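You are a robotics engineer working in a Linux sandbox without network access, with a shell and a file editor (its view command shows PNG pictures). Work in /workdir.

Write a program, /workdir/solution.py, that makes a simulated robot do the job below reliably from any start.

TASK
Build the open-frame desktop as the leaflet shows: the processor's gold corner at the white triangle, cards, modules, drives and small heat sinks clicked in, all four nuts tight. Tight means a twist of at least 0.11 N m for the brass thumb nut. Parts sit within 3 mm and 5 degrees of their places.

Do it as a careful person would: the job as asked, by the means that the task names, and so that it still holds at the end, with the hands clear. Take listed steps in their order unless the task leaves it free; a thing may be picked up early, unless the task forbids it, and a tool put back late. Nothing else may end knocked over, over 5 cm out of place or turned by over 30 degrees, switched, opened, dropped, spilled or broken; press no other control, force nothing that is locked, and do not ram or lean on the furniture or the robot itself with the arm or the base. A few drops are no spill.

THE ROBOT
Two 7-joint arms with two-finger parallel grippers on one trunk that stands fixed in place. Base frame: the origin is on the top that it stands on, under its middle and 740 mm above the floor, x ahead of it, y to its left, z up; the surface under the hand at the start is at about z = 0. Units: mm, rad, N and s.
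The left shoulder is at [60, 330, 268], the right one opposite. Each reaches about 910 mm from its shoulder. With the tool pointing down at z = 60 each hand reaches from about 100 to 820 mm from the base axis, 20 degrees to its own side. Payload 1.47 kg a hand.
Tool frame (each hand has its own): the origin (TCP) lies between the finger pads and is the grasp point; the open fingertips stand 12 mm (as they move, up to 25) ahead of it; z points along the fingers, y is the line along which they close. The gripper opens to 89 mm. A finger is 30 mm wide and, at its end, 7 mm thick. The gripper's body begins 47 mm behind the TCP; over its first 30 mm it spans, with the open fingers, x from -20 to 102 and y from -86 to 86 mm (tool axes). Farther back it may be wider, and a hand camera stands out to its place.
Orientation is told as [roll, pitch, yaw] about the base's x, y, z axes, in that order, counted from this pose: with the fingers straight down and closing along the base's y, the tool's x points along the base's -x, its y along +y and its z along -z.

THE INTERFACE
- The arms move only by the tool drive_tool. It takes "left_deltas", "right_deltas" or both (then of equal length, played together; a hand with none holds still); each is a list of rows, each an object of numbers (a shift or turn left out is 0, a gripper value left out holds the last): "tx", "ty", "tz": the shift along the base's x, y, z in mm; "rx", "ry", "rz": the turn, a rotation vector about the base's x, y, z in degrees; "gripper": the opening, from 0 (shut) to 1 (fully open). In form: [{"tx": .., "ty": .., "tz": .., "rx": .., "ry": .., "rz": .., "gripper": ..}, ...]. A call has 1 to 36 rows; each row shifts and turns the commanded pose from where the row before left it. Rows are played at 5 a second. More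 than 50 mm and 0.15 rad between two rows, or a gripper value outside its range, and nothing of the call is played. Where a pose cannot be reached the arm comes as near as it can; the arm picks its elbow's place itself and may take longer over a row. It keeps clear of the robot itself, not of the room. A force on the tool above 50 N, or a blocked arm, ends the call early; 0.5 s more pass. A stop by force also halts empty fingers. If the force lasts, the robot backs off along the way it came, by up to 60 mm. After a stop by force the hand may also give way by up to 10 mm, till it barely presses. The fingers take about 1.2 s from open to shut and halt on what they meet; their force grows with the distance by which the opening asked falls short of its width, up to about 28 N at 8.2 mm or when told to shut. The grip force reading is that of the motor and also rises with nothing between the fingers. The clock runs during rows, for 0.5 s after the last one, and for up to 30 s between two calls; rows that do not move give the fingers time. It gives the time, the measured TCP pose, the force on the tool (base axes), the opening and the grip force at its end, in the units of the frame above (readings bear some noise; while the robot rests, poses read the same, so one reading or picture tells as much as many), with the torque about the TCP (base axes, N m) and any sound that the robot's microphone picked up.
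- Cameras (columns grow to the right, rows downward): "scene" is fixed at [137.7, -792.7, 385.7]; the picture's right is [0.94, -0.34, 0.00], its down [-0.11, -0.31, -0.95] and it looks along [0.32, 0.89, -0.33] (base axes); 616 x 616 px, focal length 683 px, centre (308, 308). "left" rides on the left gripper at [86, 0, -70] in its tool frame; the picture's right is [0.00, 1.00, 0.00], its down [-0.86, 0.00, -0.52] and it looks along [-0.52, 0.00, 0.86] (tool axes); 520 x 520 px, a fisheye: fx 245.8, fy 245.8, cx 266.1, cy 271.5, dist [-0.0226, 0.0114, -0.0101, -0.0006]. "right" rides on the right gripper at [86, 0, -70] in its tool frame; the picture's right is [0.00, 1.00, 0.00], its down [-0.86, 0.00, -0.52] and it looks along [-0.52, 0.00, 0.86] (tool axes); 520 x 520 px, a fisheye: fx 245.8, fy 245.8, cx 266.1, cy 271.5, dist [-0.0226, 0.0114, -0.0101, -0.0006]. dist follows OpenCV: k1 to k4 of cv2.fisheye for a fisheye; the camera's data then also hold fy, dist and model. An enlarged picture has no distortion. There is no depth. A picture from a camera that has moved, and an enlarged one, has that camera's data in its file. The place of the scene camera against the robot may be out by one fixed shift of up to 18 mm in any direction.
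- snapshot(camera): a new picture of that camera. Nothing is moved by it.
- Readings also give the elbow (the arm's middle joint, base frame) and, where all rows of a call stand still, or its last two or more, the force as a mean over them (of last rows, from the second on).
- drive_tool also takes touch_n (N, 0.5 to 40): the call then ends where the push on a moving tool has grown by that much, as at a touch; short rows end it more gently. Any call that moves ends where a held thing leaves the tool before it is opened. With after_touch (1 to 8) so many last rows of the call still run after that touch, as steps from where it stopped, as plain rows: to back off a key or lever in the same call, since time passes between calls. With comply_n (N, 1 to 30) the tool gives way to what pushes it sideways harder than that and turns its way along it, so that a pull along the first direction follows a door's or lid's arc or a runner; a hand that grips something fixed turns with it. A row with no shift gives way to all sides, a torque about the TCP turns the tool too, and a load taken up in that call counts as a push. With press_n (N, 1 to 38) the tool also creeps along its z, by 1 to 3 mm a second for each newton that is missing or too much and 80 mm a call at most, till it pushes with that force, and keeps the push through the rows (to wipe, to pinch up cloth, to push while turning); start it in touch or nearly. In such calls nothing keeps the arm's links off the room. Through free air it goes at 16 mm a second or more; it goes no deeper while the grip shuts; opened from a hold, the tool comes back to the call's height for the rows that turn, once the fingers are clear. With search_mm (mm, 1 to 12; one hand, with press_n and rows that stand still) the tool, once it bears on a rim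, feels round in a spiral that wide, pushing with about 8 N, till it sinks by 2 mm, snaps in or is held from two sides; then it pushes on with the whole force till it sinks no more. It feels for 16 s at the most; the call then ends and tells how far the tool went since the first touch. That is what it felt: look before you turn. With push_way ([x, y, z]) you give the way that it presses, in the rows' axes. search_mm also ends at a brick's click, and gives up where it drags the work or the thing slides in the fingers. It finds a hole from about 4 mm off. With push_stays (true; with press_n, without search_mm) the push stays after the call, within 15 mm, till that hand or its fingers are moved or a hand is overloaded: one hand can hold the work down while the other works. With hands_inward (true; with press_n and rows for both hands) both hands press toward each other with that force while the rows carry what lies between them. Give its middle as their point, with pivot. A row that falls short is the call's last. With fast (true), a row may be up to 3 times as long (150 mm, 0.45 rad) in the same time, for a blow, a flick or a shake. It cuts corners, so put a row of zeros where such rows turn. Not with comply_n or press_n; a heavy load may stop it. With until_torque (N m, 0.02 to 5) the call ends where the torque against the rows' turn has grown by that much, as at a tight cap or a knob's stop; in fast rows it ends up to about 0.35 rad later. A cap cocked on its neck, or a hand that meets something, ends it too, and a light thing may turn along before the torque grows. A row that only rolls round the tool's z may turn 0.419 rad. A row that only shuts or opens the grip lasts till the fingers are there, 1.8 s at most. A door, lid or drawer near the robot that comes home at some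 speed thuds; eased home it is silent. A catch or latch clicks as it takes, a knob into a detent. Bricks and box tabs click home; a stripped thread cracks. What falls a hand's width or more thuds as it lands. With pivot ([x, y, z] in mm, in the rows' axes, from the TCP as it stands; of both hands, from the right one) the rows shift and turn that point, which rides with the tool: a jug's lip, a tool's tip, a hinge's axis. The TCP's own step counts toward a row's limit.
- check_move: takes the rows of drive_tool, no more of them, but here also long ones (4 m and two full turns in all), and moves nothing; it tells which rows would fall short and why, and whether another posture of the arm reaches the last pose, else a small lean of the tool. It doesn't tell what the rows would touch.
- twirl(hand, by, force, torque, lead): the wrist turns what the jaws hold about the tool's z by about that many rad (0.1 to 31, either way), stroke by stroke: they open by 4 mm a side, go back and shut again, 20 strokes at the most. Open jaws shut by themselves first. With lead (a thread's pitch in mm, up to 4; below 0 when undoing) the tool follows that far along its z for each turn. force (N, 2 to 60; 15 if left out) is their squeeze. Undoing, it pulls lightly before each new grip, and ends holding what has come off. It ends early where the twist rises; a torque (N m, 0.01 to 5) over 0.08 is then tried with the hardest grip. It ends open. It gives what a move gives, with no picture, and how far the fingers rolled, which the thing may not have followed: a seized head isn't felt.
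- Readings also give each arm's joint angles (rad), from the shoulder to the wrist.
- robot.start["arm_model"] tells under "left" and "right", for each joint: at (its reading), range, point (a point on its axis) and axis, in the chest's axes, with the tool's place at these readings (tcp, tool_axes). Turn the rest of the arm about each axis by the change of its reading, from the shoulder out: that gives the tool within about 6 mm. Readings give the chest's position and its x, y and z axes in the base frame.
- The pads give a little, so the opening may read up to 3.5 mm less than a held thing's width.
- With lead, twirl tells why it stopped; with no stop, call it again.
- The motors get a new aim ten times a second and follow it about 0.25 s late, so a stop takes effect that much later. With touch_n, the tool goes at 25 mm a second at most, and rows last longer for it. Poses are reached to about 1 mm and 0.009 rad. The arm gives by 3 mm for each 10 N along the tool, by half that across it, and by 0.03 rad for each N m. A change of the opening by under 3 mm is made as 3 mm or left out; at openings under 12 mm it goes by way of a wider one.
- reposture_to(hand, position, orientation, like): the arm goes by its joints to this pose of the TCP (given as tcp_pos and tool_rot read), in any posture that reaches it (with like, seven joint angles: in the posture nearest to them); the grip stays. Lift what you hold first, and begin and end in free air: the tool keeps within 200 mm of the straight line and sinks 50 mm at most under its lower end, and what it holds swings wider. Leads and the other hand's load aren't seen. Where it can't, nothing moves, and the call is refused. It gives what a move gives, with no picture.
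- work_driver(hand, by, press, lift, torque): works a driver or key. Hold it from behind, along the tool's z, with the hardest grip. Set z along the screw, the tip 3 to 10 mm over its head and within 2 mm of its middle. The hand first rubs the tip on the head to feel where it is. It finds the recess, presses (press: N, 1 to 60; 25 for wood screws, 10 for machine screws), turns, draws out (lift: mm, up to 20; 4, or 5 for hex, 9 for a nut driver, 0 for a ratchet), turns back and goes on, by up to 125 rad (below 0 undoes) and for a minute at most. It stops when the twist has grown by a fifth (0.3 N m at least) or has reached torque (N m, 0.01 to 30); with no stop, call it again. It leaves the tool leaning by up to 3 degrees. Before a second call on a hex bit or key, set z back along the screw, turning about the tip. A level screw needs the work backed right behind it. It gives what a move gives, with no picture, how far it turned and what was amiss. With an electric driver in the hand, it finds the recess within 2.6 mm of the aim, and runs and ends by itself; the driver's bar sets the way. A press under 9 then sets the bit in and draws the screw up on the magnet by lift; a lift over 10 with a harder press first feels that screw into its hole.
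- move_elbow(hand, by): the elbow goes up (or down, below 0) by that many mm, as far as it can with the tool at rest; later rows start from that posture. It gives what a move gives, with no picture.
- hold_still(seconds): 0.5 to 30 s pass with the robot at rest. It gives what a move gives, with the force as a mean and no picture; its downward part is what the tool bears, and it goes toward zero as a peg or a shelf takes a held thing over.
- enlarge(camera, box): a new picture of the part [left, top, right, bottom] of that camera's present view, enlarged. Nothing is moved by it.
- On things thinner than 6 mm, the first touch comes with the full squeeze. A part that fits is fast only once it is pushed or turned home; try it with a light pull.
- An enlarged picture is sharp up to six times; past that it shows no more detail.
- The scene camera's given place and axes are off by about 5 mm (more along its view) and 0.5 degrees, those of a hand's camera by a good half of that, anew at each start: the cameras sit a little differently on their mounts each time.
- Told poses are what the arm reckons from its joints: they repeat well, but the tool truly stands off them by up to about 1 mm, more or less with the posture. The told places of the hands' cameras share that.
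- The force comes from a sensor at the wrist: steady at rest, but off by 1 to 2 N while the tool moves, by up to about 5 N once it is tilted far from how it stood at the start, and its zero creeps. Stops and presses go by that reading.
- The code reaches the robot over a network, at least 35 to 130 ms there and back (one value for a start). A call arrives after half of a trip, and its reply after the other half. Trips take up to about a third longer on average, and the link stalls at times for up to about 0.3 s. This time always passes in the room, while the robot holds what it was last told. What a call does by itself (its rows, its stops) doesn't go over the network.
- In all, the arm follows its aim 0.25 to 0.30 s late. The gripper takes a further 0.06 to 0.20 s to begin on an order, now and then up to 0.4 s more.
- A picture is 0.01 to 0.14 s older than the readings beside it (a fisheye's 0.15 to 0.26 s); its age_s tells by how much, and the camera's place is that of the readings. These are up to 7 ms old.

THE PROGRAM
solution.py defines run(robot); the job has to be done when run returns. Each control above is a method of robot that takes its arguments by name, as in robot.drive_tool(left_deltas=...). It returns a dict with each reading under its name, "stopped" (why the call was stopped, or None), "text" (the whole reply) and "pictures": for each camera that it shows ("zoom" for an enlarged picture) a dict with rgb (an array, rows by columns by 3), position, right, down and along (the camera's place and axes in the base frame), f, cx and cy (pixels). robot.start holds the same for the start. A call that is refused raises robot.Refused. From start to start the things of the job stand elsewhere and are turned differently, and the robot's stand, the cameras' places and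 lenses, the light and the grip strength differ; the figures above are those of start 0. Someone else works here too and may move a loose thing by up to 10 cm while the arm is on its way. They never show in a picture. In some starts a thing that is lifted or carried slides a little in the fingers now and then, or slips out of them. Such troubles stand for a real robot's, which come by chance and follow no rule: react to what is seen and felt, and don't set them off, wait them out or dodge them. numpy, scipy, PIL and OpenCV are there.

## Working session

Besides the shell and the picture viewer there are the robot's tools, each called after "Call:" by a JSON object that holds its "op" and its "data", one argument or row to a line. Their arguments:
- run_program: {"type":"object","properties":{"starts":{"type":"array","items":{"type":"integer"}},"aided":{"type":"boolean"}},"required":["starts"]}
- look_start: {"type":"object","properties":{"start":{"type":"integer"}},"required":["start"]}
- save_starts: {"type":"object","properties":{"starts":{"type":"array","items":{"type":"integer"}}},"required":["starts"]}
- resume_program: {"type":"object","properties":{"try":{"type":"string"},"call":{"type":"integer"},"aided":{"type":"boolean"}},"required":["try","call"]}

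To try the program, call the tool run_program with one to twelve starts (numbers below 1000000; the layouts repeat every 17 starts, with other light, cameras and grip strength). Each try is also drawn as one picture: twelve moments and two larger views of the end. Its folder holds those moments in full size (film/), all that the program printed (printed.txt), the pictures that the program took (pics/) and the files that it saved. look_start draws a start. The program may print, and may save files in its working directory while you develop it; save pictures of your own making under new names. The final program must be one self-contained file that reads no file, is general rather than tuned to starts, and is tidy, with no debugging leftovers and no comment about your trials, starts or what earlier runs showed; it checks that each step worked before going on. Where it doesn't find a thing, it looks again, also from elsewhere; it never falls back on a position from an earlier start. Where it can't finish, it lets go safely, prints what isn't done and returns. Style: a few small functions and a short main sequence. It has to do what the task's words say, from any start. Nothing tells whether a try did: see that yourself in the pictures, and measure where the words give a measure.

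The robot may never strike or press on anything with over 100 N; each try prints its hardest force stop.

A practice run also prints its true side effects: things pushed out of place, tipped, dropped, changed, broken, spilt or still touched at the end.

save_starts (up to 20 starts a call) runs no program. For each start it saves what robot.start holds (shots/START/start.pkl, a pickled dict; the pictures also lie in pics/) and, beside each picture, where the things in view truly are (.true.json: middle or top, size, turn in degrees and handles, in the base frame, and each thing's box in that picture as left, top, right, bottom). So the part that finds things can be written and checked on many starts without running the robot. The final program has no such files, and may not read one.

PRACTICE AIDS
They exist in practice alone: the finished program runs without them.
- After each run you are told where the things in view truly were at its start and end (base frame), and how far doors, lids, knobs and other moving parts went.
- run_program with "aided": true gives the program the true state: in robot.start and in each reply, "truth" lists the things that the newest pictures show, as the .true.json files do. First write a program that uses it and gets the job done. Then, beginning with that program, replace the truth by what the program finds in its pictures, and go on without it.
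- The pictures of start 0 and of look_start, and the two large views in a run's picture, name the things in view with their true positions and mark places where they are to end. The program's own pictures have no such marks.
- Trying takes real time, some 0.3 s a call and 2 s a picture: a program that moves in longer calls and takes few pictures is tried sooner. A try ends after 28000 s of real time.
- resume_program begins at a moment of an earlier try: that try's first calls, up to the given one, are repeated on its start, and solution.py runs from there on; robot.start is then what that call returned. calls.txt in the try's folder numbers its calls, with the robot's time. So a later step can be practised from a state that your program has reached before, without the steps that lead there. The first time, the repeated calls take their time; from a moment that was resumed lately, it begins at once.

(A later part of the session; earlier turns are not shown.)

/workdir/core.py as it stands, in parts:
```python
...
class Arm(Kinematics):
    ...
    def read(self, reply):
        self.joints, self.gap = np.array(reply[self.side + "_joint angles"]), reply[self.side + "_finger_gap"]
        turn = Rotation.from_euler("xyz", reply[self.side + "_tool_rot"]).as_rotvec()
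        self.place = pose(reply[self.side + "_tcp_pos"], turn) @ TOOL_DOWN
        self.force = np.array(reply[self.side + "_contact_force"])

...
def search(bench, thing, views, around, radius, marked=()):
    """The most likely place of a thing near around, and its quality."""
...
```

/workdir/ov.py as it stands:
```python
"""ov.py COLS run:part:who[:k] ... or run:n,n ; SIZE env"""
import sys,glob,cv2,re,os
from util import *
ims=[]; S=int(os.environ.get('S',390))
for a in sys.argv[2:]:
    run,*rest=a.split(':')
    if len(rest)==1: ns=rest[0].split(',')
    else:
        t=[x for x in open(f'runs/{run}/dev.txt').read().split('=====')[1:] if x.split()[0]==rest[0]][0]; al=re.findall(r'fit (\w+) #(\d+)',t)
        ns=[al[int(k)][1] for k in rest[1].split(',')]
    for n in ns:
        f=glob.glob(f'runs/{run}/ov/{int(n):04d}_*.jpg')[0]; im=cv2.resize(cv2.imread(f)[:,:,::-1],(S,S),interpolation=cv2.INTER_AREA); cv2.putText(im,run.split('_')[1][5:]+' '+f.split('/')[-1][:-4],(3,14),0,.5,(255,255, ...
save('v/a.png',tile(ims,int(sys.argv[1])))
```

```bash
cd /workdir; python3 lg.py 029_start85 12 -v | grep -v "^STATE\|truth\|^follow\|1x{t\|gripper" | cut -c1-190 | head -48; python3 lg.py 029_start82 14 -v | grep -v "^STATE\|truth\|^follow\|1x{t\|gripper" | cut -c1-190 | sed -n 14,36p
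```

```text
## 029_start85
 12 flash module
search flash module r22 q0.06 at [496.6,-232.9,29.5] up [-0.17,-0.11,0.98] err  (3.0s)
search flash module r22 q0.15 at [479.8,-181.7,31.2] up [-0.05,-0.2,0.98] err  (3.0s)
search flash module r600 q0.56 at [422.6,-94.7,6.9] up [-0.94,-0.15,0.3] err  (4.0s)
search flash module r22 q0.62 at [422.5,-94.4,8.0] up [-0.97,-0.05,0.23] err  (2.8s)
choose flash module left [(22.8,[-20.0,0.0,39.0],[0.26,0.0,-0.97],4.4)] (0.1s)
  fit take #2793 q0.41 d [0.65,1.52,0.07] [-0.1,0.0,0.7] f1482 err 
  2794 t5243 drive l 2x{tx: 12.95,ty: 14.24,tz: -9.35,rx: -0.06,ry: 0.04,rz: 0.72} {} -> [390.2,-131.7,52.2] F [1.1,1.0,1.2] g 30.8 
  2795 t5246 drive l 12x{tx: 26.11,ty: 29.76,tz: -21.39} {touch_n: 5} -> [417.0,-101.7,31.5] F [1.0,0.9,1.3] g 30.8 
  2797 t5249 drive l 5x{tx: 0.89,ty: 0.53,tz: 22.08,ry: -0.08,rz: -0.03} {touch_n: np.float64(14.9)} -> [417.6,-100.9,53.4] F [1.0,1.0,1.1] g 22.8 
  2798 t5250 drive l 3x{tz: 38.0} {} -> [417.5,-101.1,91.0] F [1.3,1.1,1.0] g 22.8 
  fit check_hold #2800 q0.44 d [-0.25,0.24,-4.21] [-0.1,-0.5,0.3] f969 err 
choose flash module left [(23.8,[-19.0,0.0,34.0],[0.25,0.0,-0.97],0.0)] (0.0s)
  fit check_hold #2804 q0.28 d [-0.03,1.04,1.86] [-0.2,0.0,0.3] f931 err 
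  fit check_frame #2806 q0.56 d [-0.06,-0.56,-0.42] [-0.1,0.0,0.0] f635 err 
  2807 t5263 drive l 7x{tx: 1.04,ty: -0.94,tz: -30.58,rx: -0.08,ry: -0.24,rz: 0.22} {touch_n: 4} -> [292.6,173.7,73.7] F [0.2,-0.3,1.4] g 22.8 
  fit check_hold #2809 q0.24 d [-0.03,0.01,-2.24] [0.1,0.1,-0.2] f944 err 
  fit check_frame #2811 q0.40 d [0.16,0.53,0.06] [-0.1,0.0,0.0] f539 err 
  2812 t5269 drive l 5x{tx: 0.12,ty: 1.06,tz: -7.27,ry: 0.08,rz: -0.14} {touch_n: 4} -> [292.8,174.8,65.8] F [0.0,-0.3,1.0] g 22.8 
HEIGHT feel [-0.4,-0.2,5.9]
  2813 t5270 drive l 6x{tz: -13.92} {touch_n: 4} -> [292.7,174.2,56.5] F [0.3,-0.4,1.8] g 22.8 {'stopped': ' touch'}
HEIGHT feel [0.2,-0.3,-3.4]
HEIGHT feel [0.2,-0.3,-3.4]
  2818 t5275 drive l 2x{tx: 1.22,ty: -2.34,tz: 8.84,rx: 0.69,ry: -0.2,rz: 0.11} {} -> [292.6,173.1,54.7] F [0.4,-0.6,1.6] g 22.8 
HEIGHT set_ [0.9,-0.3,-5.0]
  2820 t5277 drive l 4x{tx: -0.42,ty: -16.78,tz: 62.74,rx: -0.17,ry: 0.05,rz: -0.1} {} -> [291.7,156.6,117.3] F [0.2,-0.2,1.2] g 30.8 
  fit check_frame #2824 q0.56 d [-0.15,-0.23,0.05] [0.0,0.0,0.0] f669 err 
  2825 t5283 drive l 4x{tx: -0.21,ty: -0.28,tz: -27.98,ry: -0.03,rz: 0.03} {touch_n: 4} -> [290.5,193.1,103.6] F [0.2,-0.1,1.6] g 0.0 
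  2827 t5288 drive l 5x{tz: 54.0} {} -> [290.3,193.3,131.3] F [0.0,-0.5,1.5] g 0.0 
press_home PRESSED False (9.5s)
  fit check_frame #2830 q0.58 d [-0.04,0.01,0.25] [0.0,0.0,0.0] f667 err 
  2831 t5292 drive l 4x{tx: -0.05,ty: -0.05,tz: -27.69,rx: 0.02,rz: 0.02} {touch_n: 4} -> [290.6,193.1,103.3] F [0.2,-0.5,1.7] g 0.0 
  2833 t5296 drive l 5x{tz: 54.0} {} -> [290.3,193.5,131.2] F [0.0,-0.3,1.5] g 0.0 
press_home PRESSED False (8.0s)
SAY flash module: the flash module is not home
search flash module r600 q0.62 at [291.2,215.5,25.8] up [-1.0,0.01,0.0] err  (13.4s)
search flash module r22 q0.63 at [291.3,215.2,25.4] up [-1.0,0.0,0.01] err  (9.3s)
choose flash module left [(22.8,[-25.0,0.0,37.0],[0.5,0.0,-0.87],5.4)] (3.0s)
     UNLIKE [-0.57,-0.02,0.0,2.79,0.87,1.26,-2.81] [-0.29,-0.02,-0.28,2.79,0.87,1.25,-2.81] from [-0.1,0.04,-0.1,2.26,0.33,1.53,-1.86]
  fit take #2896 q0.45 d [-0.27,0.02,-0.5] [1.0,0.0,-0.1] f1485 err 
  2897 t5401 drive l 2x{tx: 0.06,ty: -18.07,tz: -9.7,rx: 1.04,ry: -0.02,rz: -0.13} {} -> [290.1,268.1,74.0] F [-0.1,0.2,3.2] g 30.4 
  2898 t5404 drive l 12x{tx: 0.4,ty: -38.33,tz: -23.57} {touch_n: 5} -> [290.7,229.4,49.7] F [-0.1,0.3,2.9] g 30.4 
  2900 t5407 drive l 5x{tx: -0.18,ty: -0.09,tz: 21.54,rx: -0.2,ry: 0.13,rz: 0.05} {touch_n: 14.5} -> [290.5,229.3,71.0] F [0.0,0.4,2.7] g 22.8 
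  2901 t5408 drive l 3x{tz: 38.0} {} -> [290.5,229.2,108.9] F [-0.2,0.1,2.7] g 22.8 
  fit check_hold #2903 q0.32 d [-0.01,1.41,-1.63] [0.1,-0.4,0.4] f1016 err 
choose flash module left [(23.8,[-24.0,-2.0,36.0],[0.49,0.0,-0.87],0.0)] (0.0s)
2904 reposture_to REFUSED it found no way there; nothing moved
  1314 t2839 drive r 2x{tx: 14.67,ty: 6.67,tz: -13.97,rx: 0.84,ry: 0.87,rz: 1.22} {} -> [324.3,14.5,199.5] F [-0.9,-0.5,-0.4] g 9.1 
  1315 t2842 drive r 12x{tx: 31.0,ty: 18.77,tz: -26.67} {touch_n: 5} -> [355.4,33.1,173.1] F [-1.2,-1.0,-0.1] g 9.1 
  1318 t2846 drive l 4x{tx: 26.88,ty: 47.59,tz: 35.48,rx: 0.06,ry: 0.16,rz: 0.09} {} -> [416.5,127.5,197.7] F [-1.6,-2.0,-0.8] g 31.9 
  fit check_hold #1320 q0.52 d [0.09,1.35,-2.8] [-1.0,-0.2,-0.3] f230 err 
choose network card right [(2.5,[-1.0,-1.0,73.0],[-0.02,0.0,-1.0],0.0)] (0.0s)
  fit check_hold #1326 q0.45 d [-0.48,-1.19,-0.73] [-0.7,0.5,-0.2] f172 err 
  fit check_frame #1328 q0.42 d [-0.57,0.36,0.72] [0.0,0.0,0.3] f716 err 
  1329 t2861 drive r 7x{tx: -0.54,ty: -1.03,tz: -31.65,rx: 0.73,ry: 0.44,rz: 0.05} {touch_n: 4} -> [373.0,257.9,112.5] F [-1.2,0.0,0.8] g 1.5 
  fit check_hold #1331 q0.47 d [-0.03,-0.34,0.22] [0.5,0.2,0.1] f234 err 
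  fit check_frame #1333 q0.44 d [0.03,0.01,0.03] [0.0,0.1,0.0] f627 err 
  1334 t2866 drive r 3x{tx: 0.24,ty: -0.04,tz: -4.83,rx: -0.49,ry: 0.22,rz: 0.06} {touch_n: 4} -> [373.6,257.5,107.8] F [-1.5,0.3,0.5] g 1.5 
HEIGHT feel [-0.4,-0.2,8.8]
  1335 t2868 drive r 8x{tz: -16.82} {touch_n: 4} -> [374.2,257.9,103.3] F [-1.4,0.1,1.6] g 1.5 {'stopped': ' touch'}
HEIGHT feel [-0.9,0.6,4.3]
  1336 t2874 drive r 5x{} {press_n: 10,push_way: [0,0,-1],search_mm: 2.5} -> [373.2,259.7,93.8] F [-0.9,0.1,1.8] g 1.5 {'stopped': ' it sank and bears again,or is held from two sides; th','t
     TEXT right joints allow a turn about the tool's z of: [2.269,-4.538] | the right tool went since the first touch: [-1.0,1.4,-9.5] | head pan,tilt: [0.08,1.11] | stopped in row 5 (right 
HEIGHT feel [-2.8,1.7,-5.2]
  1337 t2875 drive r 2x{tz: -3.8} {touch_n: 4} -> [373.2,259.9,93.8] F [-1.1,0.2,1.8] g 1.5 {'stopped': ' touch'}
HEIGHT feel [-3.0,1.6,-5.2]
HEIGHT feel [-3.0,1.6,-5.2]
  1347 t2884 drive r 4x{tx: 2.11,ty: 5.66,tz: 22.14,rx: 1.08,ry: -0.25,rz: 0.14} {} -> [373.2,260.5,93.8] F [-1.4,-0.4,2.4] g 1.5 
HEIGHT set_ [-5.2,1.8,-5.1]
  1349 t2886 drive r 4x{tx: -2.06,ty: -2.84,tz: 65.0,rx: 0.11} {} -> [371.1,257.3,158.9] F [-1.2,0.1,0.9] g 9.9 
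```

```bash
cd /workdir; S=315 python3 ov.py 4 029_start85:2793,2800,2809,2811,2896,2903 029_start82:1320,1326,1331,1333 029_start78:$(python3 lg.py 029_start78 1 -v | grep -o "fit check_[a-z]* #[0-9]*" | sed -n '4p;6p' | grep -o "[0-9]*" | paste -sd,); python3 lg.py 029_start78 1 -v | grep -v "^STATE\|truth\|^follow" | cut -c1-170 | sed -n 11,48p
```

```text
  147 t260 drive r 3x{tz: 38.0} {} -> [190.9,-387.2,92.8] F [0.8,0.0,0.2] g 34.1 
  fit check_hold #149 q0.47 d [0.04,-0.54,0.72] [-0.2,-0.1,0.0] f943 err 
choose chipset heat sink right [(35.1,[7.0,-1.0,32.0],[-0.26,0.0,-0.97],0.0)] (0.2s)
  fit check_hold #153 q0.26 d [0.05,-0.42,0.37] [0.1,-0.3,-0.1] f956 err 
  fit check_frame #155 q0.34 d [-0.29,0.02,-0.05] [0.1,-0.1,0.0] f449 err 
  156 t275 drive r 7x{tx: -0.03,ty: -0.14,tz: -31.85,rx: 0.39,ry: -0.23,rz: -0.13} {touch_n: 4} -> [290.6,10.7,67.5] F [0.7,0.2,0.1] g 34.1 
  fit check_hold #158 q0.19 d [0.02,0.0,-0.13] [0.0,-0.2,0.0] f953 err 
  fit check_frame #160 q0.29 d [0.19,0.07,0.3] [0.0,0.0,-0.1] f461 err 
  161 t280 drive r 3x{tx: 0.12,ty: -0.08,tz: -4.82,rx: 0.23,ry: 0.02,rz: -0.08} {touch_n: 4} -> [290.5,10.7,62.5] F [0.7,0.3,0.0] g 34.1 
HEIGHT feel [-0.5,0.2,5.5]
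  162 t282 drive r 6x{tz: -13.53} {touch_n: 4} -> [290.4,10.7,56.5] F [0.5,0.1,0.7] g 34.1 {'stopped': ' touch'}
HEIGHT feel [-0.6,0.2,-0.5]
HEIGHT feel [-0.6,0.2,-0.5]
  163 t283 drive r 1x{tz: -2.0} {} -> [290.4,10.9,56.4] F [-0.9,-1.3,5.3] g 34.1 
  164 t284 drive r 1x{tx: -0.14,ty: -0.28,tz: -3.15} {} -> [290.8,11.4,56.2] F [-1.7,-2.1,10.5] g 34.1 
  165 t285 drive r 1x{tx: -0.5,ty: -0.71,tz: -4.0} {} -> [291.1,11.9,55.5] F [-1.9,-3.3,17.4] g 34.1 
  166 t286 drive r 1x{tx: -0.73,ty: -1.0,tz: -3.72} {} -> [291.0,12.2,54.1] F [-2.7,-2.5,22.7] g 34.1 
  167 t286 drive r 1x{tx: -0.74,ty: -1.0,tz: -1.6} {} -> [291.3,12.3,53.6] F [-0.6,-1.9,23.2] g 34.1 
  168 t287 drive r 1x{tx: -0.74,ty: -1.0,tz: -1.4} {} -> [291.2,12.3,53.3] F [-0.2,-1.8,25.7] g 34.1 
  169 t288 drive r 3x{tx: 3.65,ty: 5.59,tz: 12.67,rx: 0.32,ry: -0.41,rz: -0.07} {} -> [291.5,12.3,53.6] F [0.3,-0.1,1.9] g 34.1 
HEIGHT set_ [0.6,2.1,-3.4]
  170 t290 drive r 1x{gripper: 0.47} {} -> [291.7,12.8,53.3] F [0.6,-0.1,0.4] g 42.0 
  171 t291 drive r 4x{tx: 1.13,ty: 16.13,tz: 63.09,rx: 0.07,ry: 0.16,rz: 0.19} {} -> [292.7,28.3,116.7] F [0.6,0.0,0.3] g 42.0 
  172 t293 drive r 1x{gripper: 0.0} {} -> [293.0,28.2,116.4] F [0.5,0.2,0.4] g 0.0 
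  fit check_frame #175 q0.57 d [-0.14,-0.14,-0.38] [0.0,0.1,0.1] f590 err 
  176 t298 drive r 4x{tx: 0.03,ty: -0.14,tz: -28.33,rx: -0.03,ry: 0.06,rz: 0.09} {touch_n: 4} -> [289.9,3.8,70.2] F [0.5,-0.1,0.3] g 0.0 
  177 t300 drive r 11x{tz: -26.0} {touch_n: 4} -> [290.0,4.0,62.1] F [0.2,0.2,1.3] g 0.0 {'stopped': ' touch'}
  178 t301 drive r 1x{tz: -2.0} {} -> [290.1,4.1,62.1] F [0.0,-0.8,4.9] g 0.0 
  179 t302 drive r 1x{tx: -0.09,ty: -0.17,tz: -2.9} {} -> [290.3,4.4,62.0] F [-0.8,-2.1,11.0] g 0.0 
  180 t303 drive r 1x{tx: -0.31,ty: -0.51,tz: -4.0} {} -> [290.6,4.6,61.8] F [-2.0,-4.0,19.5] g 0.0 
  181 t303 drive r 1x{tx: -0.64,ty: -0.84,tz: -4.0} {} -> [290.6,4.6,61.7] F [-0.9,-6.0,25.7] g 0.0 
  182 t304 drive r 1x{tx: -0.53,ty: -1.0,tz: -4.0} {} -> [290.7,4.6,61.7] F [-4.1,-7.3,34.0] g 0.0 
  183 t305 drive r 1x{tx: -0.92,ty: -1.0,tz: -3.72} {} -> [290.6,4.6,61.6] F [-3.9,-9.9,42.3] g 0.0 
  184 t307 drive r 4x{tx: 3.09,ty: 4.12,tz: 20.12,rx: 0.27,ry: 0.12,rz: 0.11} {} -> [290.6,4.6,62.1] F [0.9,0.0,2.9] g 0.0 
  185 t308 drive r 4x{tx: -0.87,ty: -0.65,tz: 37.66,ry: -0.14,rz: -0.05} {} -> [289.7,4.1,98.8] F [0.9,0.3,0.1] g 0.0 
press_home PRESSED False (15.7s)
  186 t309 drive r 1x{gripper: 0.0} {} -> [289.6,3.9,98.4] F [0.7,0.5,0.1] g 0.0 
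  fit check_frame #189 q0.56 d [0.27,0.15,-0.03] [-0.1,0.0,0.0] f591 err 
```

View /workdir/v/a.png

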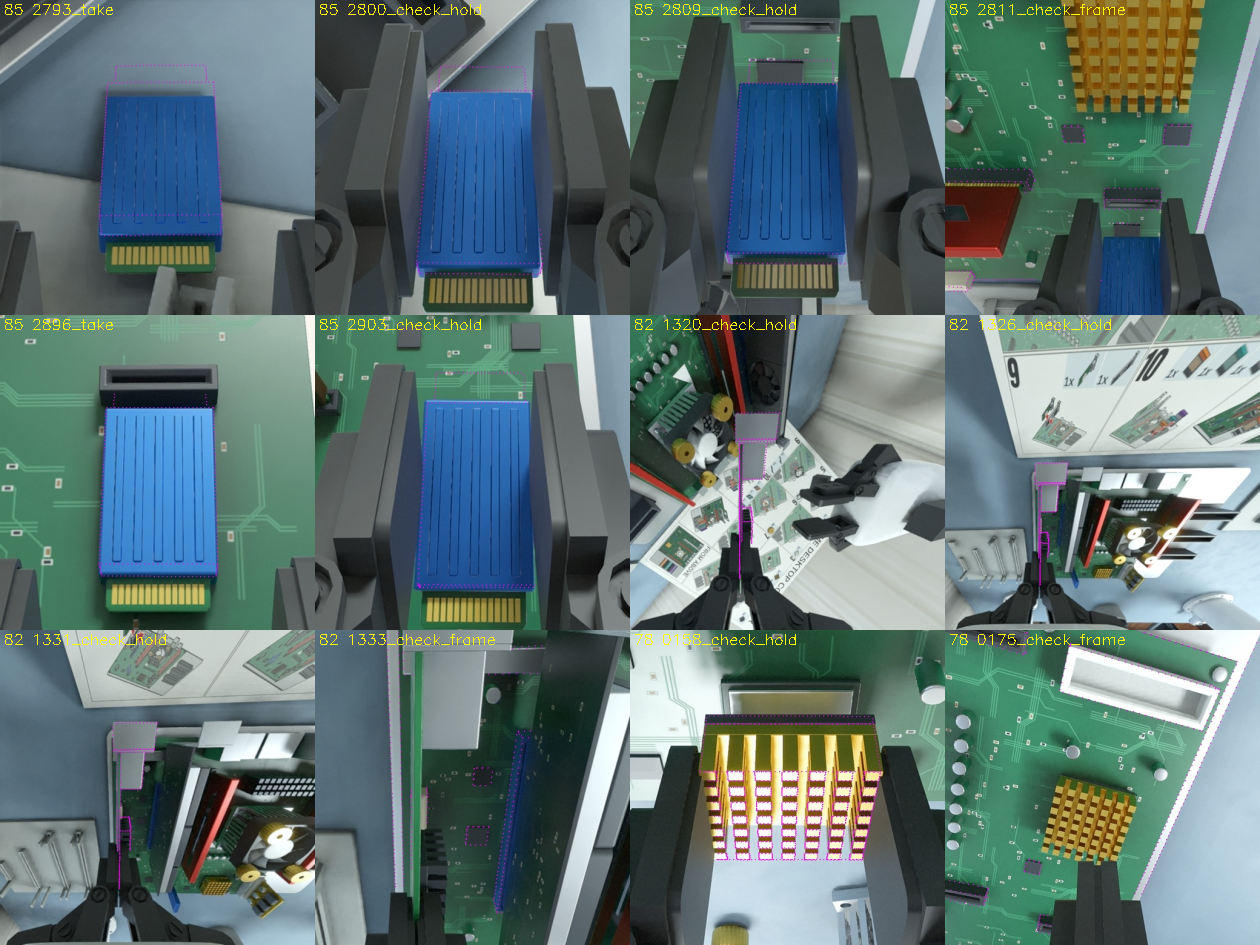

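```bash
cd /workdir; grep -n "FLASH =" -A3 src/f_models.py; grep -n "^SLOTS" -A8 src/f_models.py; grep -n "def socket\|def slot\|def contacts\|def edge" -A8 src/f_models.py | head -40; cat > t40.py <<'E'
import re,glob,sys,ast,numpy as np
rows=[]
for run in sorted(glob.glob('runs/02[69]_*')):
    for t in open(run+'/dev.txt').read().split('=====')[1:]:
        k=int(t.split()[0])
        if k not in map(int,sys.argv[1:]): continue
        acc=np.zeros(6); out=None; hs=[]; w=''
        for l in t.split('\n'):
            if 'fit take' in l: acc=np.zeros(6)
            if l.startswith('choose'): w=re.search(r'(left|right) \[\(([\d.]+), \[([^\]]*)\], \[([^\]]*)\]',l).groups()
            m=re.search(r'fit check_hold #\d+ q([\d.]+) d (\[.*?\]) (\[.*?\])',l)
            if m and float(m[1])>.1: acc+=np.r_[ast.literal_eval(m[2]),ast.literal_eval(m[3])]
            if l.startswith('HEIGHT feel'):
                h=ast.literal_eval(l[12:])
                if not hs: a0=acc.copy()
                if not hs or h!=hs[-1]: hs.append(h)
            if l.startswith('HEIGHT set_') or 'does not go in' in l: break
        if hs: print(run[-2:],k,w[0][0],w[1],w[3].replace(' ',''),'acc',a0.round(1).tolist(),'z',[h[2] for h in hs[1:3]],'xy',hs[-1][:2] if len(hs)>2 else '', 'FAIL'*('not home' in t))
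E
python3 t40.py 14; python3 t40.py 15
```

```text
81:FLASH = [block("black", 0, 0, 1.4, 20, 0, 8), block("blue", 0, 0, P(6.2), P(22.8), 8, P(44))]
82-#>
83-#<COIN
84-COIN = [rod("grey", 0, 10, 10, -1.6, 1.6, 0)]
9:SLOTS = {"memory 1": ("black", -66, 25, 7, 138.5, 7), "memory 2": ("black", 60, 25, 7, 138.5, 7),
10-         "graphics": ("blue", -118, 35, 7.1, 89.6, 10), "network": ("white", -162, 35, 7.1, 39.6, 10),
11-         "power": ("white", 56, -88, 15.6, 56.6, 10), "flash": ("black", -78, -88, 6.8, 25.5, 6.5),
12-         "coin": ("black", -142, -88, 8.7, 25.5, 10), "chipset": ("grey", -4, -88, 27.8, 27.8, 2.5),
13-         "regulator": ("grey", -3, 80, 49.8, 9.8, 2.3)}
14-BAYS = {"orange": (131, -30), "teal": (131, 15), "purple": (131, 60)}
15-FRAME = ([box("white", -175, 175, -130, 130, 0, 10), block("green", -48, 0, 244, 244, BOARD - 1.6, BOARD),
16-          block("black", *SOCKET, 43, 43, BOARD, BOARD + 3.8), block("gold", *SOCKET, 32.1, 32.1, BOARD, BOARD + 4),
17-          box("black", 92, 170, -46, 76, 10, 12), box("steel", -168, -104, 103, 111, BOARD, BOARD + 11.5)]
63 14 r 11.4 -0.01,0.0,-1.0 acc [-0.3, 0.2, -0.1, 0.6, 0.1, -0.1] z [0.1] xy  
64 14 r 11.6 -0.01,-0.01,-1.0 acc [0.6, -0.6, 2.6, 0.4, -0.2, 0.0] z [-0.1] xy  FAIL
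65 14 r 2.6 0.01,-0.01,-1.0 acc [0.3, -0.3, 1.5, 0.4, -0.8, -0.2] z [4.0, -1.1] xy [-2.6, -2.4] 
66 14 l 11.5 -0.01,0.01,-1.0 acc [0.1, 0.5, -0.9, -1.1, 0.1, -0.1] z [3.5, -0.1] xy [1.1, 0.7] 
67 14 r 2.5 0.0,0.27,-0.96 acc [-0.0, 0.6, 0.3, 0.1, -0.5, -0.4] z [0.5] xy  
68 14 r 11.4 -0.01,-0.01,-1.0 acc [0.7, 1.0, -0.1, -1.4, 0.8, -0.1] z [0.5] xy  
70 14 l 11.4 0.0,0.02,-1.0 acc [-0.5, 0.5, 1.4, -0.6, -0.4, -0.2] z [0.2] xy  
71 14 r 11.5 -0.01,-0.01,-1.0 acc [-1.6, -0.5, 0.3, -0.5, 0.5, -0.1] z [-0.1] xy  
72 14 r 2.6 0.0,0.0,-1.0 acc [-0.4, 0.1, -0.7, 0.2, 0.3, 0.0] z [3.9, 0.1] xy [0.7, 0.6] 
75 14 r 11.3 0.0,0.0,-1.0 acc [0.0, -0.3, -0.0, -0.5, 0.5, 0.2] z [0.5] xy  
76 14 l 24.9 -0.7,0.0,-0.71 acc [-0.5, -0.0, 1.8, 0.0, 2.5, -0.1] z [0.2] xy  
77 14 r 2.4 0.0,-0.01,-1.0 acc [4.6, 0.1, -0.7, -0.4, 0.7, -0.7] z [-1.6] xy  
78 14 l 2.6 0.0,0.27,-0.96 acc [-0.3, 1.4, -0.8, -1.1, -0.6, -0.9] z [6.9, 0.8] xy [1.2, 0.2] 
79 14 r 2.6 0.01,0.26,-0.97 acc [0.2, 0.4, 3.9, 0.3, 1.3, -0.4] z [0.9] xy  FAIL
80 14 r 2.5 0.0,0.26,-0.97 acc [0.2, -0.8, -1.2, -0.1, -0.1, 0.1] z [0.0] xy  
81 14 r 2.6 0.0,0.0,-1.0 acc [-0.0, 0.5, -3.8, -0.2, 0.3, 0.2] z [9.1, 3.9] xy [-0.4, -2.2] 
82 14 r 2.5 -0.02,0.0,-1.0 acc [-0.4, -0.2, -3.3, -1.2, 0.5, -0.4] z [4.3, -5.2] xy [-3.0, 1.6] FAIL
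83 14 l 11.4 0.01,-0.27,-0.96 acc [-0.7, -0.2, 0.2, 0.0, 0.4, -0.2] z [0.1] xy  
84 14 r 11.3 0.0,0.25,-0.97 acc [0.1, 0.2, 1.1, -0.3, 0.9, -0.3] z [0.1] xy  
85 14 r 11.5 -0.01,0.0,-1.0 acc [0.0, 0.7, -1.8, -1.4, -1.8, -0.3] z [4.2, -0.1] xy [0.9, -0.1] 
86 14 r 24.9 -0.5,0.0,-0.87 acc [-1.0, -0.3, 0.7, 0.4, -0.2, 0.2] z [1.3] xy  
90 14 l 25.0 -0.26,0.0,-0.97 acc [-0.9, 0.6, 0.4, 0.2, -0.1, -0.1] z [5.3, 0.3] xy [0.1, -0.1] 
91 14 r 11.3 -0.01,0.0,-1.0 acc [-1.4, 1.4, 1.0, -1.3, -1.5, 0.2] z [6.4, 1.2] xy [1.2, 1.0] 
63 15 r 16.2 -0.01,0.25,-0.97 acc [0.5, -0.1, 0.0, -0.3, 1.0, 0.0] z [-0.6] xy  
64 15 l 16.2 0.0,0.0,-1.0 acc [-0.1, -0.5, 1.1, -0.6, 0.5, -0.1] z [-0.3] xy  
65 15 l 16.1 0.0,0.0,-1.0 acc [-0.5, -0.2, 0.2, -0.5, -0.0, 0.0] z [-0.2] xy  
66 15 r 16.2 0.0,0.01,-1.0 acc [-0.7, 0.0, 2.4, 0.0, -4.1, -0.1] z [1.3] xy  
67 15 r 16.3 0.0,0.0,-1.0 acc [0.3, 0.2, 1.0, 0.2, -0.2, -0.3] z [-0.9] xy  
68 15 l 16.2 0.0,0.01,-1.0 acc [-0.1, -0.0, 0.2, -0.2, 0.6, -0.4] z [-0.3] xy  
70 15 r 16.1 0.01,0.0,-1.0 acc [0.6, -0.8, 0.0, 0.2, 0.1, -0.4] z [-0.4] xy  
71 15 l 16.3 0.0,0.0,-1.0 acc [0.1, 0.9, 0.2, -0.5, 0.1, -0.1] z [-0.9] xy  
72 15 r 16.4 0.0,0.01,-1.0 acc [0.1, -0.2, -0.6, -0.1, 0.0, 0.1] z [-0.3] xy  
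75 15 r 16.1 0.0,0.01,-1.0 acc [-0.7, -0.1, 0.0, 0.0, 0.1, 0.1] z [-0.4] xy  
76 15 l 16.2 -0.01,0.0,-1.0 acc [-0.6, -0.4, -0.6, -0.5, 0.1, 0.0] z [-0.1] xy  
77 15 l 16.1 0.0,0.0,-1.0 acc [0.2, 0.3, 4.5, -0.2, -0.4, -0.5] z [-0.1] xy  
78 15 l 16.2 0.0,0.0,-1.0 acc [0.1, 0.6, 0.3, 0.3, -0.3, -0.5] z [-1.2] xy  
79 15 l 16.2 -0.01,0.0,-1.0 acc [-0.2, -0.2, -0.6, -0.4, 0.5, -0.1] z [3.7, -0.2] xy [0.1, 0.1] 
80 15 r 16.2 0.0,0.24,-0.97 acc [0.2, 0.1, -1.7, -0.2, 1.4, 0.3] z [-0.6] xy  
81 15 l 16.2 0.0,0.0,-1.0 acc [-0.4, 0.0, 0.4, 0.5, 0.5, -0.2] z [5.2, 0.2] xy [-0.4, 0.8] 
82 15 l 16.2 0.0,0.0,-1.0 acc [-0.3, 0.0, -0.4, -0.2, 0.2, 0.0] z [3.9, -0.5] xy [0.0, 0.3] 
83 15 r 16.2 0.0,-0.01,-1.0 acc [1.2, 0.4, 2.0, -0.2, 0.1, -0.5] z [-1.4] xy  
84 15 r 16.2 0.0,-0.02,-1.0 acc [0.2, -0.2, -0.6, -0.2, 3.0, -0.2] z [-0.7] xy  
85 15 l 16.0 0.01,0.0,-1.0 acc [-0.9, 0.4, 0.7, 0.5, 0.4, -0.5] z [-0.4] xy  
86 15 r 16.2 0.0,0.5,-0.87 acc [-0.1, 0.2, 0.8, 0.1, -0.1, 0.2] z [-0.9] xy  
90 15 l 16.1 0.0,0.0,-1.0 acc [-0.3, 0.0, -0.0, -0.2, 0.0, -0.5] z [4.0, -0.3] xy [0.5, -0.2] 
91 15 r 16.1 0.0,0.01,-1.0 acc [0.1, 0.8, -0.8, 0.1, -0.3, 0.0] z [5.2, 0.8] xy [0.0, -0.1] 
```

```bash
cd /workdir; python3 lg.py 029_start85 13 -v | grep -v "^STATE\|truth\|^follow\|gripper: 0.[1-9]" | cut -c1-170 | head -34; S=315 python3 ov.py 4 029_start85:13:0,1,2,3,4,5,6,7; sed -n 30,100p src/f_models.py; grep -n "def bounds" -B12 -A10 src/*.py | cut -c1-170
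```

```text
## 029_start85
 13 coin cell
3324 reposture_to REFUSED it found no way there; nothing moved
search coin cell r22 q0.00 at [526.0,-178.8,20.8] up [0.17,0.01,0.99] err  (3.0s)
search coin cell r22 q0.01 at [518.3,-186.2,17.5] up [-0.15,0.02,0.99] err  (2.9s)
search coin cell r600 q0.60 at [323.4,-97.2,10.1] up [-0.06,-0.02,1.0] err  (4.6s)
search coin cell r22 q0.29 at [358.7,-79.6,12.9] up [0.61,-0.13,0.79] err  (2.8s)
choose coin cell right [(3.2,[0.0,0.0,35.0],[0.0,0.0,-1.0],2.7)] (0.3s)
  fit take #3394 q0.44 d [0.58,-0.66,-0.05] [0.1,0.0,1.5] f1480 err 
  3395 t6114 drive r 2x{tx: -2.11,ty: 11.39,tz: -15.84,rx: 0.1,ry: 0.03,rz: 1.54} {} -> [373.7,-121.5,68.2] F [-0.3,0.4,-1.0] g 10.8 
  3396 t6117 drive r 12x{tx: -9.35,ty: 26.29,tz: -35.3} {touch_n: 5} -> [367.5,-105.0,45.4] F [-1.0,0.0,-1.0] g 10.8 {'stopped': ' touch'}
  3397 t6118 drive r 1x{tx: 0.1,ty: -0.29,tz: 0.39} {} -> [367.7,-105.3,46.4] F [-0.1,0.3,-1.3] g 10.8 
  3399 t6122 drive r 4x{tx: 13.62,ty: -37.77,tz: 51.65,rx: -0.04,ry: -0.16,rz: 0.44} {} -> [381.5,-141.7,97.6] F [-0.7,0.5,-1.0] g 14.7 
take TROUBLE the fingers missed the coin cell
SAY coin cell: the fingers missed the coin cell
search coin cell r22 q0.52 at [370.5,-83.7,8.5] up [-0.03,0.0,1.0] err  (2.9s)
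choose coin cell left [(3.2,[0.0,0.0,35.0],[0.0,0.0,-1.0],1.5)] (0.4s)
  fit take #3411 q0.68 d [-1.06,-2.54,-0.14] [-0.1,0.0,-0.3] f1478 err 
  3412 t6145 drive l 2x{tx: -0.77,ty: -2.93,tz: -20.14,rx: -0.07,ry: -0.04,rz: -0.32} {} -> [368.3,-84.2,78.9] F [0.2,-0.7,1.6] g 10.8 
  3413 t6148 drive l 12x{tx: 0.76,ty: -1.15,tz: -44.98} {touch_n: 5} -> [369.6,-85.4,44.8] F [0.0,0.8,3.0] g 10.8 {'stopped': ' touch'}
  3414 t6148 drive l 1x{tx: -0.01,ty: 0.01,tz: 0.5} {} -> [369.7,-85.7,44.8] F [-0.1,0.1,2.2] g 10.8 
  3416 t6152 drive l 4x{tx: -1.13,ty: 1.2,tz: 64.47,rx: -0.05,ry: -0.03,rz: -0.52} {} -> [367.4,-84.0,108.8] F [0.2,-0.3,1.4] g 14.7 
take TROUBLE the fingers missed the coin cell
SAY coin cell: the fingers missed the coin cell
search coin cell r22 q0.48 at [368.7,-65.0,17.0] up [-0.09,0.03,1.0] err  (2.9s)
choose coin cell left [(20.0,[12.0,0.0,35.0],[0.0,0.0,-1.0],4.5)] (0.3s)
  fit take #3430 q0.11 d [-1.86,1.28,0.1] [0.0,0.0,1.5] f1485 err 
  3431 t6179 drive l 2x{tx: -1.91,ty: 3.39,tz: -19.8,rx: -0.03,ry: 0.02,rz: 1.49} {} -> [375.8,-80.2,85.8] F [0.3,-0.5,1.4] g 28.0 
  3432 t6182 drive l 12x{tx: -1.25,ty: 4.12,tz: -44.79} {touch_n: 5} -> [374.1,-77.8,50.8] F [-0.1,-0.7,1.6] g 28.0 {'stopped': ' touch'}
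  3433 t6183 drive l 1x{tx: 0.01,ty: -0.05,tz: 0.5} {} -> [374.6,-76.9,51.8] F [0.2,-0.4,1.8] g 28.0 
  3435 t6185 drive l 4x{tx: 1.59,ty: -5.9,tz: 65.19,rz: 0.11} {} -> [375.8,-83.0,116.1] F [0.2,-0.1,1.0] g 31.8 
take TROUBLE the fingers missed the coin cell
SAY coin cell: the fingers missed the coin cell
search coin cell r22 q0.48 at [358.3,-70.8,15.7] up [-0.01,-0.03,1.0] err  (3.1s)
LEAFLET_BODY = Boxes.of([(0, 80, -215, 215, -40, 302, 6)]).at(LEAFLET_SLOPE)
#>
#<PARTS_RACK
DRIVE_HOLDERS = {"orange": (132, 40, 8), "teal": (132, 85, 8), "purple": (132, -5, 8)}
MEMORY_HOLDERS = {"memory 2": (44, 0, 8), "memory 1": (0, 0, 8)}
PARTS_RACK = ([box("grey", -58, 179, -29, 109, 0, 8), block("grey", 0, 0, 22, 22, 8, 18), block("grey", 55, 70, 15.6, 56.6, 8, 18),
               block("grey", 10, 75, 13, 23, 8, 28), block("grey", -35, 74, 8.7, 25.5, 8, 18)]
              + [block("grey", x, y, 76.5, 16, 8, 30) for x, y, _ in DRIVE_HOLDERS.values()])
#>
#<CARD_RACK
CARD_RACK = ([box("grey", -119, 68, -83.5, 83.5, 0, 8), block("grey", -54.4, -10, 7, 89.6, 8, 17.5),
              block("grey", -101.4, -11.4, 7, 39.6, 8, 17.5), block("grey", -101, 53, 12, 11, 8, 18),
              block("grey", -101.4, -38, 8, 8, 8, 45)] + [block("grey", x, -63, 3, 8, 8, 45) for x in (-57, -37)]
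             + [block("grey", x, 0, 7, 138.5, 8, 14) for x in (0, 44)]
             + [block("grey", x, y, 13, 8, 8, 35) for x in (0, 44) for y in (-62, 62)])
#>
#<PROCESSOR
PROCESSOR = [block("green", 0, 0, 37.2, 37.2, 0, 1.2), block("grey", 0, 0, 30.75, 30.75, 1.2, 4.7),
             prism("gold", [(-14.2, -14.2), (0, -14.2), (-14.2, 0)], 4.7, 4.8)]
#>
#<CHIPSET_SINK
CHIPSET_SINK = ([block("black", 0, 0, 34, 34, 0, 2), block("brass", 0, 0, 34, 34, 2, 13.9)]
                + [block("gold", x, y, 3, 3, 13.9, 14) for x, y in itertools.product(np.linspace(-15.5, 15.5, 7), repeat=2)])
#>
#<REGULATOR_SINK
REGULATOR_SINK = ([block("black", 0, 0, 56, 16, 0, P(5.3))]
                  + [block("black", x, y, 3, 3, 5, 22) for x in np.linspace(-26.5, 26.5, 11) for y in (-6.5, 0, 6.5)])
#>
#<COOLER
PINS = [*itertools.product(np.linspace(-28.5, 28.5, 13), np.linspace(-17.5, 17.5, 8)),
        *itertools.product(np.linspace(-17.5, 17.5, 8), (-28.5, -23, 23, 28.5))]
COOLER = ([block("grey", 0, 0, 60, 60, 0, 5), block("steel", 0, 0, 60, 38, 5, 25.9), block("steel", 0, 0, 38, 60, 5, 25.9)]
          + [block("white", x, y, 2.9, 2.9, 25.9, 26) for x, y in PINS] + [rod("black", x, y, 2.3, 5, 5.1) for x, y in STUDS])
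#>
#<FAN
FAN = ([block("dark", 0, 0, 60, 60, 0, 15), rod("steel", 0, 0, 28.5, 15, 15.05), rod("white", 0, 0, 12.3, 15, 15.1)]
       + [rod("black", x, y, 2.3, 15, 15.1) for x, y in STUDS])
FAN_ON_STUDS = moved(FAN[:3] + [rod("grey", x, y, 1.9, 15, 24) for x, y in STUDS], pose((*SOCKET, BOARD + 36)))
#>
#<NUT
NUT = [rod("ochre", 0, 0, P(4.5), 0, 3), rod("ochre", 0, 0, P(8.6), P(3), 11), rod("any", 0, 0, P(2.1), 11, 11.1)]
#>
#<MEMORY
MEMORY = [block("black", 0, 0, 1.4, 133, 0, 8), block("red", 0, 0, P(6.5), P(132), 8, P(36))]
#>
#<POWER
POWER = ([block("white", 0, 0, P(10), P(51), 0, P(12)), block("yellow", 0, 0, 1.6, P(51.8), 12, P(41.8))]
         + [block("dark", 0, y * 17, P(12.6), P(10.5), P(28.3), P(39.5)) for y in (-1, 0, 1)]
         + [rod("any", y * 17, P(20), P(3.8), -6.5, 6.5, 0) for y in (-1, 0, 1)])
#>
#<FLASH
FLASH = [block("black", 0, 0, 1.4, 20, 0, 8), block("blue", 0, 0, P(6.2), P(22.8), 8, P(44))]
#>
#<COIN
COIN = [rod("grey", 0, 10, 10, -1.6, 1.6, 0)]
#>
#<NETWORK
BRACKET = [box("steel", -2.7, 15.2, 82, 83, 10, 72), box("steel", -2.7, 15.2, 83, 92.5, 71.5, 72)]
NETWORK = BRACKET + [block("gold", 0, 0, 1.7, 32, 1.2, 5.4), block("green", 0, 0, 1.6, 33.8, 0, 10),
                     box("green", -0.8, 0.8, -30, 82, 10, 62), box("black", 0.8, 9.8, 0, 24, 24, 48),
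                     box("grey", 0.8, 14, 60.5, 82, 18, 34), box("grey", 0.8, 14, 60.5, 82, 40, 56)]
GRAPHICS = BRACKET + [block("gold", 0, 0, 1.7, 82, 1.2, 5.4), block("black", 0, 0, 1.6, 83.8, 0, 10),
                      box("black", -0.8, 0.8, -66, 82, 10, 62), box("dark", 0.8, 14.6, -62, 70, 12.3, 59.7),
                      box("grey", 0.8, 8, -62, 70, 59.7, 60), rod("steel", 2, 36, 22.3, 14.6, 14.7, 0),
                      rod("dark", 2, 36, 9.8, 14.6, 14.8, 0)]
#>
#<DRIVE
DRIVE_CAP = [(89.5, 34.3), (104.5, 34.3), (106, 32.9), (106, -32.9), (104.5, -34.3), (89.5, -34.3)]


def drive(colour):
src/b_shapes.py-28-    return prism(colour, ring((u, v, 0), 1.01 * radius, 16)[:, :2], low, high, axis)
src/b_shapes.py-29-
src/b_shapes.py-30-
src/b_shapes.py-31-def moved(solids, place):
src/b_shapes.py-32-    return [(colour, placed(place, rings)) for colour, rings in solids]
src/b_shapes.py-33-
src/b_shapes.py-34-
src/b_shapes.py-35-def massive(solids):
src/b_shapes.py-36-    """The corners of the solids, but for mere markings."""
src/b_shapes.py-37-    return [rings for _, rings in solids if np.ptp(rings, axis=(0, 1)).min() > 0.6]
src/b_shapes.py-38-
src/b_shapes.py-39-
src/b_shapes.py:40:def bounds(solids):
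src/b_shapes.py-41-    return Boxes.of(np.c_[rings.min((0, 1)), rings.max((0, 1))].ravel() for rings in massive(solids))
src/b_shapes.py-42-
src/b_shapes.py-43-
src/b_shapes.py-44-class Shape:
src/b_shapes.py-45-    """Convex solids, with points spread over their edges and faces."""
src/b_shapes.py-46-
src/b_shapes.py-47-    def __init__(self, solids):
src/b_shapes.py-48-        self.solids = solids
src/b_shapes.py-49-        self.corners = np.vstack([rings.reshape(-1, 3) for _, rings in solids])
src/b_shapes.py-50-        self.low, self.high = self.corners.min(0), self.corners.max(0)
```

View /workdir/v/a.png

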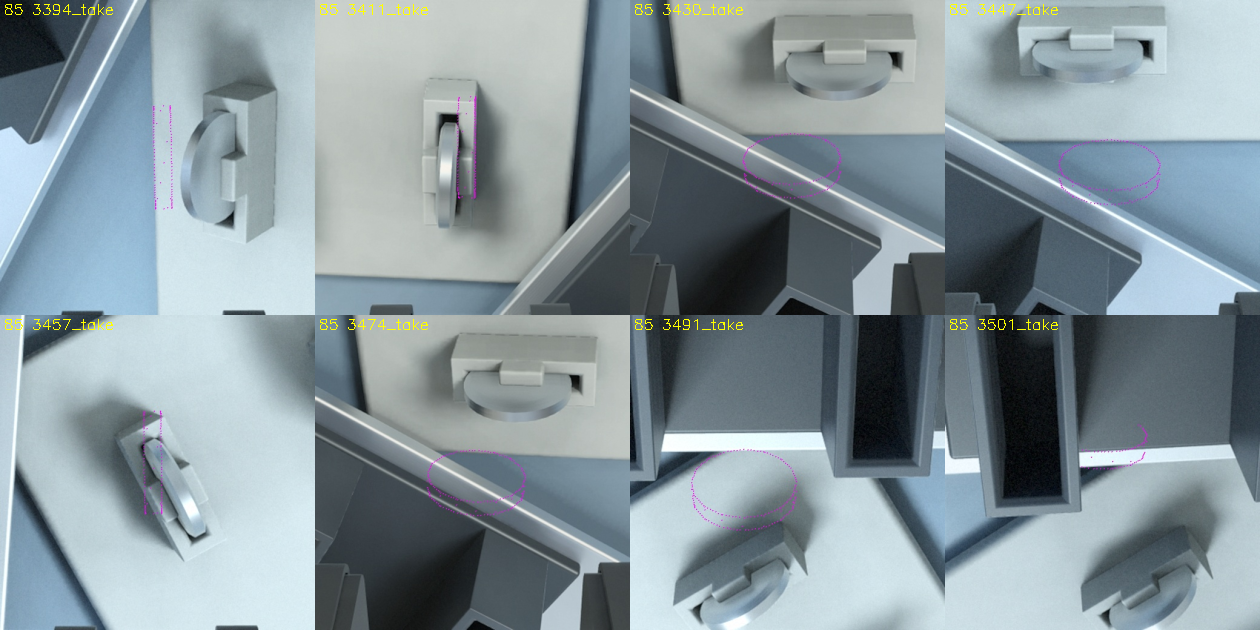

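```bash
cd /workdir; grep -n "follow parts\|^=====" runs/029_start85/dev.txt | awk '{printf "%s | ", $0} END{print ""}' | sed 's/follow parts rack//g; s/, /,/g' | cut -c1-2500; echo; for r in runs/02[69]_*; do python3 - $r <<'E'
import re,sys,ast,numpy as np
t=open(sys.argv[1]+'/dev.txt').read()
big=[(m[1],m[2]) for m in re.finditer(r'follow ([a-z ]+) (\[.*?\])',t) if np.abs(ast.literal_eval(m[2])[:2]).max()>4]
mv=[m[1] for m in re.finditer(r'search ([a-z ]+) r22 q0\.(?:0|1)\d.*\n(?:(?!search|=====).*\n)*search \1 r22 q0\.(?:0|1)\d',t)]
print(sys.argv[1][-2:],big[:3],mv[:4],end='; ')
E
done
```

```text
45:===== 0 processor | 86:===== 1 chipset heat sink | 124:===== 2 regulator heat sink | 246: [-0.1,0.2,0.4,0.1,0.0,0.1] | 291:===== 3 processor cooler | 326:===== 4 cooler fan | 368:===== 5 thumb nut | 443:===== 6 thumb nut | 480: [0.0,0.0,0.3,0.1,0.0,0.0] | 523: [-0.1,-0.1,0.4,0.0,0.0,0.0] | 560: [0.1,-0.1,0.4,0.0,0.0,0.0] | 606: [-0.1,0.1,0.3,0.0,0.0,0.0] | 651: [0.0,0.0,0.2,0.0,0.0,0.0] | 689: [0.0,0.0,0.1,0.0,0.0,0.0] | 726: [0.0,0.1,0.1,0.0,0.0,0.0] | 768: [0.0,0.0,0.1,0.0,0.0,0.0] | 792:===== 7 thumb nut | 867:===== 8 thumb nut | 972:===== 6 thumb nut | 995: [-0.1,0.0,0.1,0.0,0.0,0.0] | 1024: [0.1,-0.1,0.1,0.0,0.0,0.0] | 1091: [0.0,0.1,0.0,0.0,0.0,0.0] | 1120: [0.0,-0.1,0.0,0.0,0.0,0.0] | 1189: [-0.1,0.0,0.0,0.0,0.0,0.0] | 1219: [0.2,-0.1,0.0,0.0,0.0,0.0] | 1264: [-0.1,0.1,0.0,0.0,0.0,0.0] | 1293: [0.1,0.5,0.0,0.0,0.0,0.0] | 1364:===== 6 thumb nut | 1384: [0.0,0.1,0.0,0.0,0.0,0.0] | 1414: [-0.1,0.0,0.0,0.0,0.0,0.0] | 1515: [-0.1,-0.8,0.0,0.0,0.0,0.1] | 1558: [-0.3,0.0,0.0,0.0,0.0,0.1] | 1587: [-0.3,-0.1,0.0,0.0,0.0,0.0] | 1656: [-0.2,-0.4,0.0,0.0,0.0,0.0] | 1692: [-0.4,-0.5,0.0,0.0,0.0,0.2] | 1731:===== 9 memory stick | 1770:===== 10 memory stick | 1807:===== 11 power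 module | 1909:===== 12 flash module | 2005: [0.0,0.6,0.0,0.0,0.0,0.0] | 2099: [-0.1,0.2,0.0,0.0,0.0,0.1] | 2199: [0.2,-0.2,0.0,0.0,0.0,-0.1] | 2317: [-0.2,-0.3,0.0,0.0,0.0,0.0] | 2372:===== 13 coin cell | 2532:===== 14 network card | 2614:===== 15 graphics card | 2668:===== 16 orange disk drive | 2738:===== 17 teal disk drive | 2788: [0.0,-0.2,0.0,0.0,0.0,0.0] | 2819: [0.3,0.4,0.0,0.0,0.0,-0.1] | 2848: [0.5,-0.2,0.0,0.0,0.0,-0.2] | 2890: [0.2,0.0,0.0,0.0,0.0,-0.2] | 2920: [-0.1,-0.6,0.0,0.0,0.0,0.0] | 2993:===== 18 purple disk drive | 

63 [] []; 64 [] ['thumb nut']; 65 [] []; 66 [] []; 67 [] []; 68 [] []; 69 [] []; 70 [] []; 71 [] []; 72 [] []; 75 [] []; 76 [] ['chipset heat sink']; 77 [] ['thumb nut']; 78 [] ['thumb nut']; 79 [] ['thumb nut']; 80 [] []; 81 [('card rack', '[1.7, -33.6, 0.1, 0.0, 0.0, -16.2]')] []; 82 [] []; 83 [] []; 84 [] []; 85 [] ['power module', 'flash module', 'coin cell', 'orange disk drive']; 86 [] []; 90 [] []; 91 [('frame', '[5.6, -16.7, -0.2, 0.0, 0.1, 0.2]')] []; 
```

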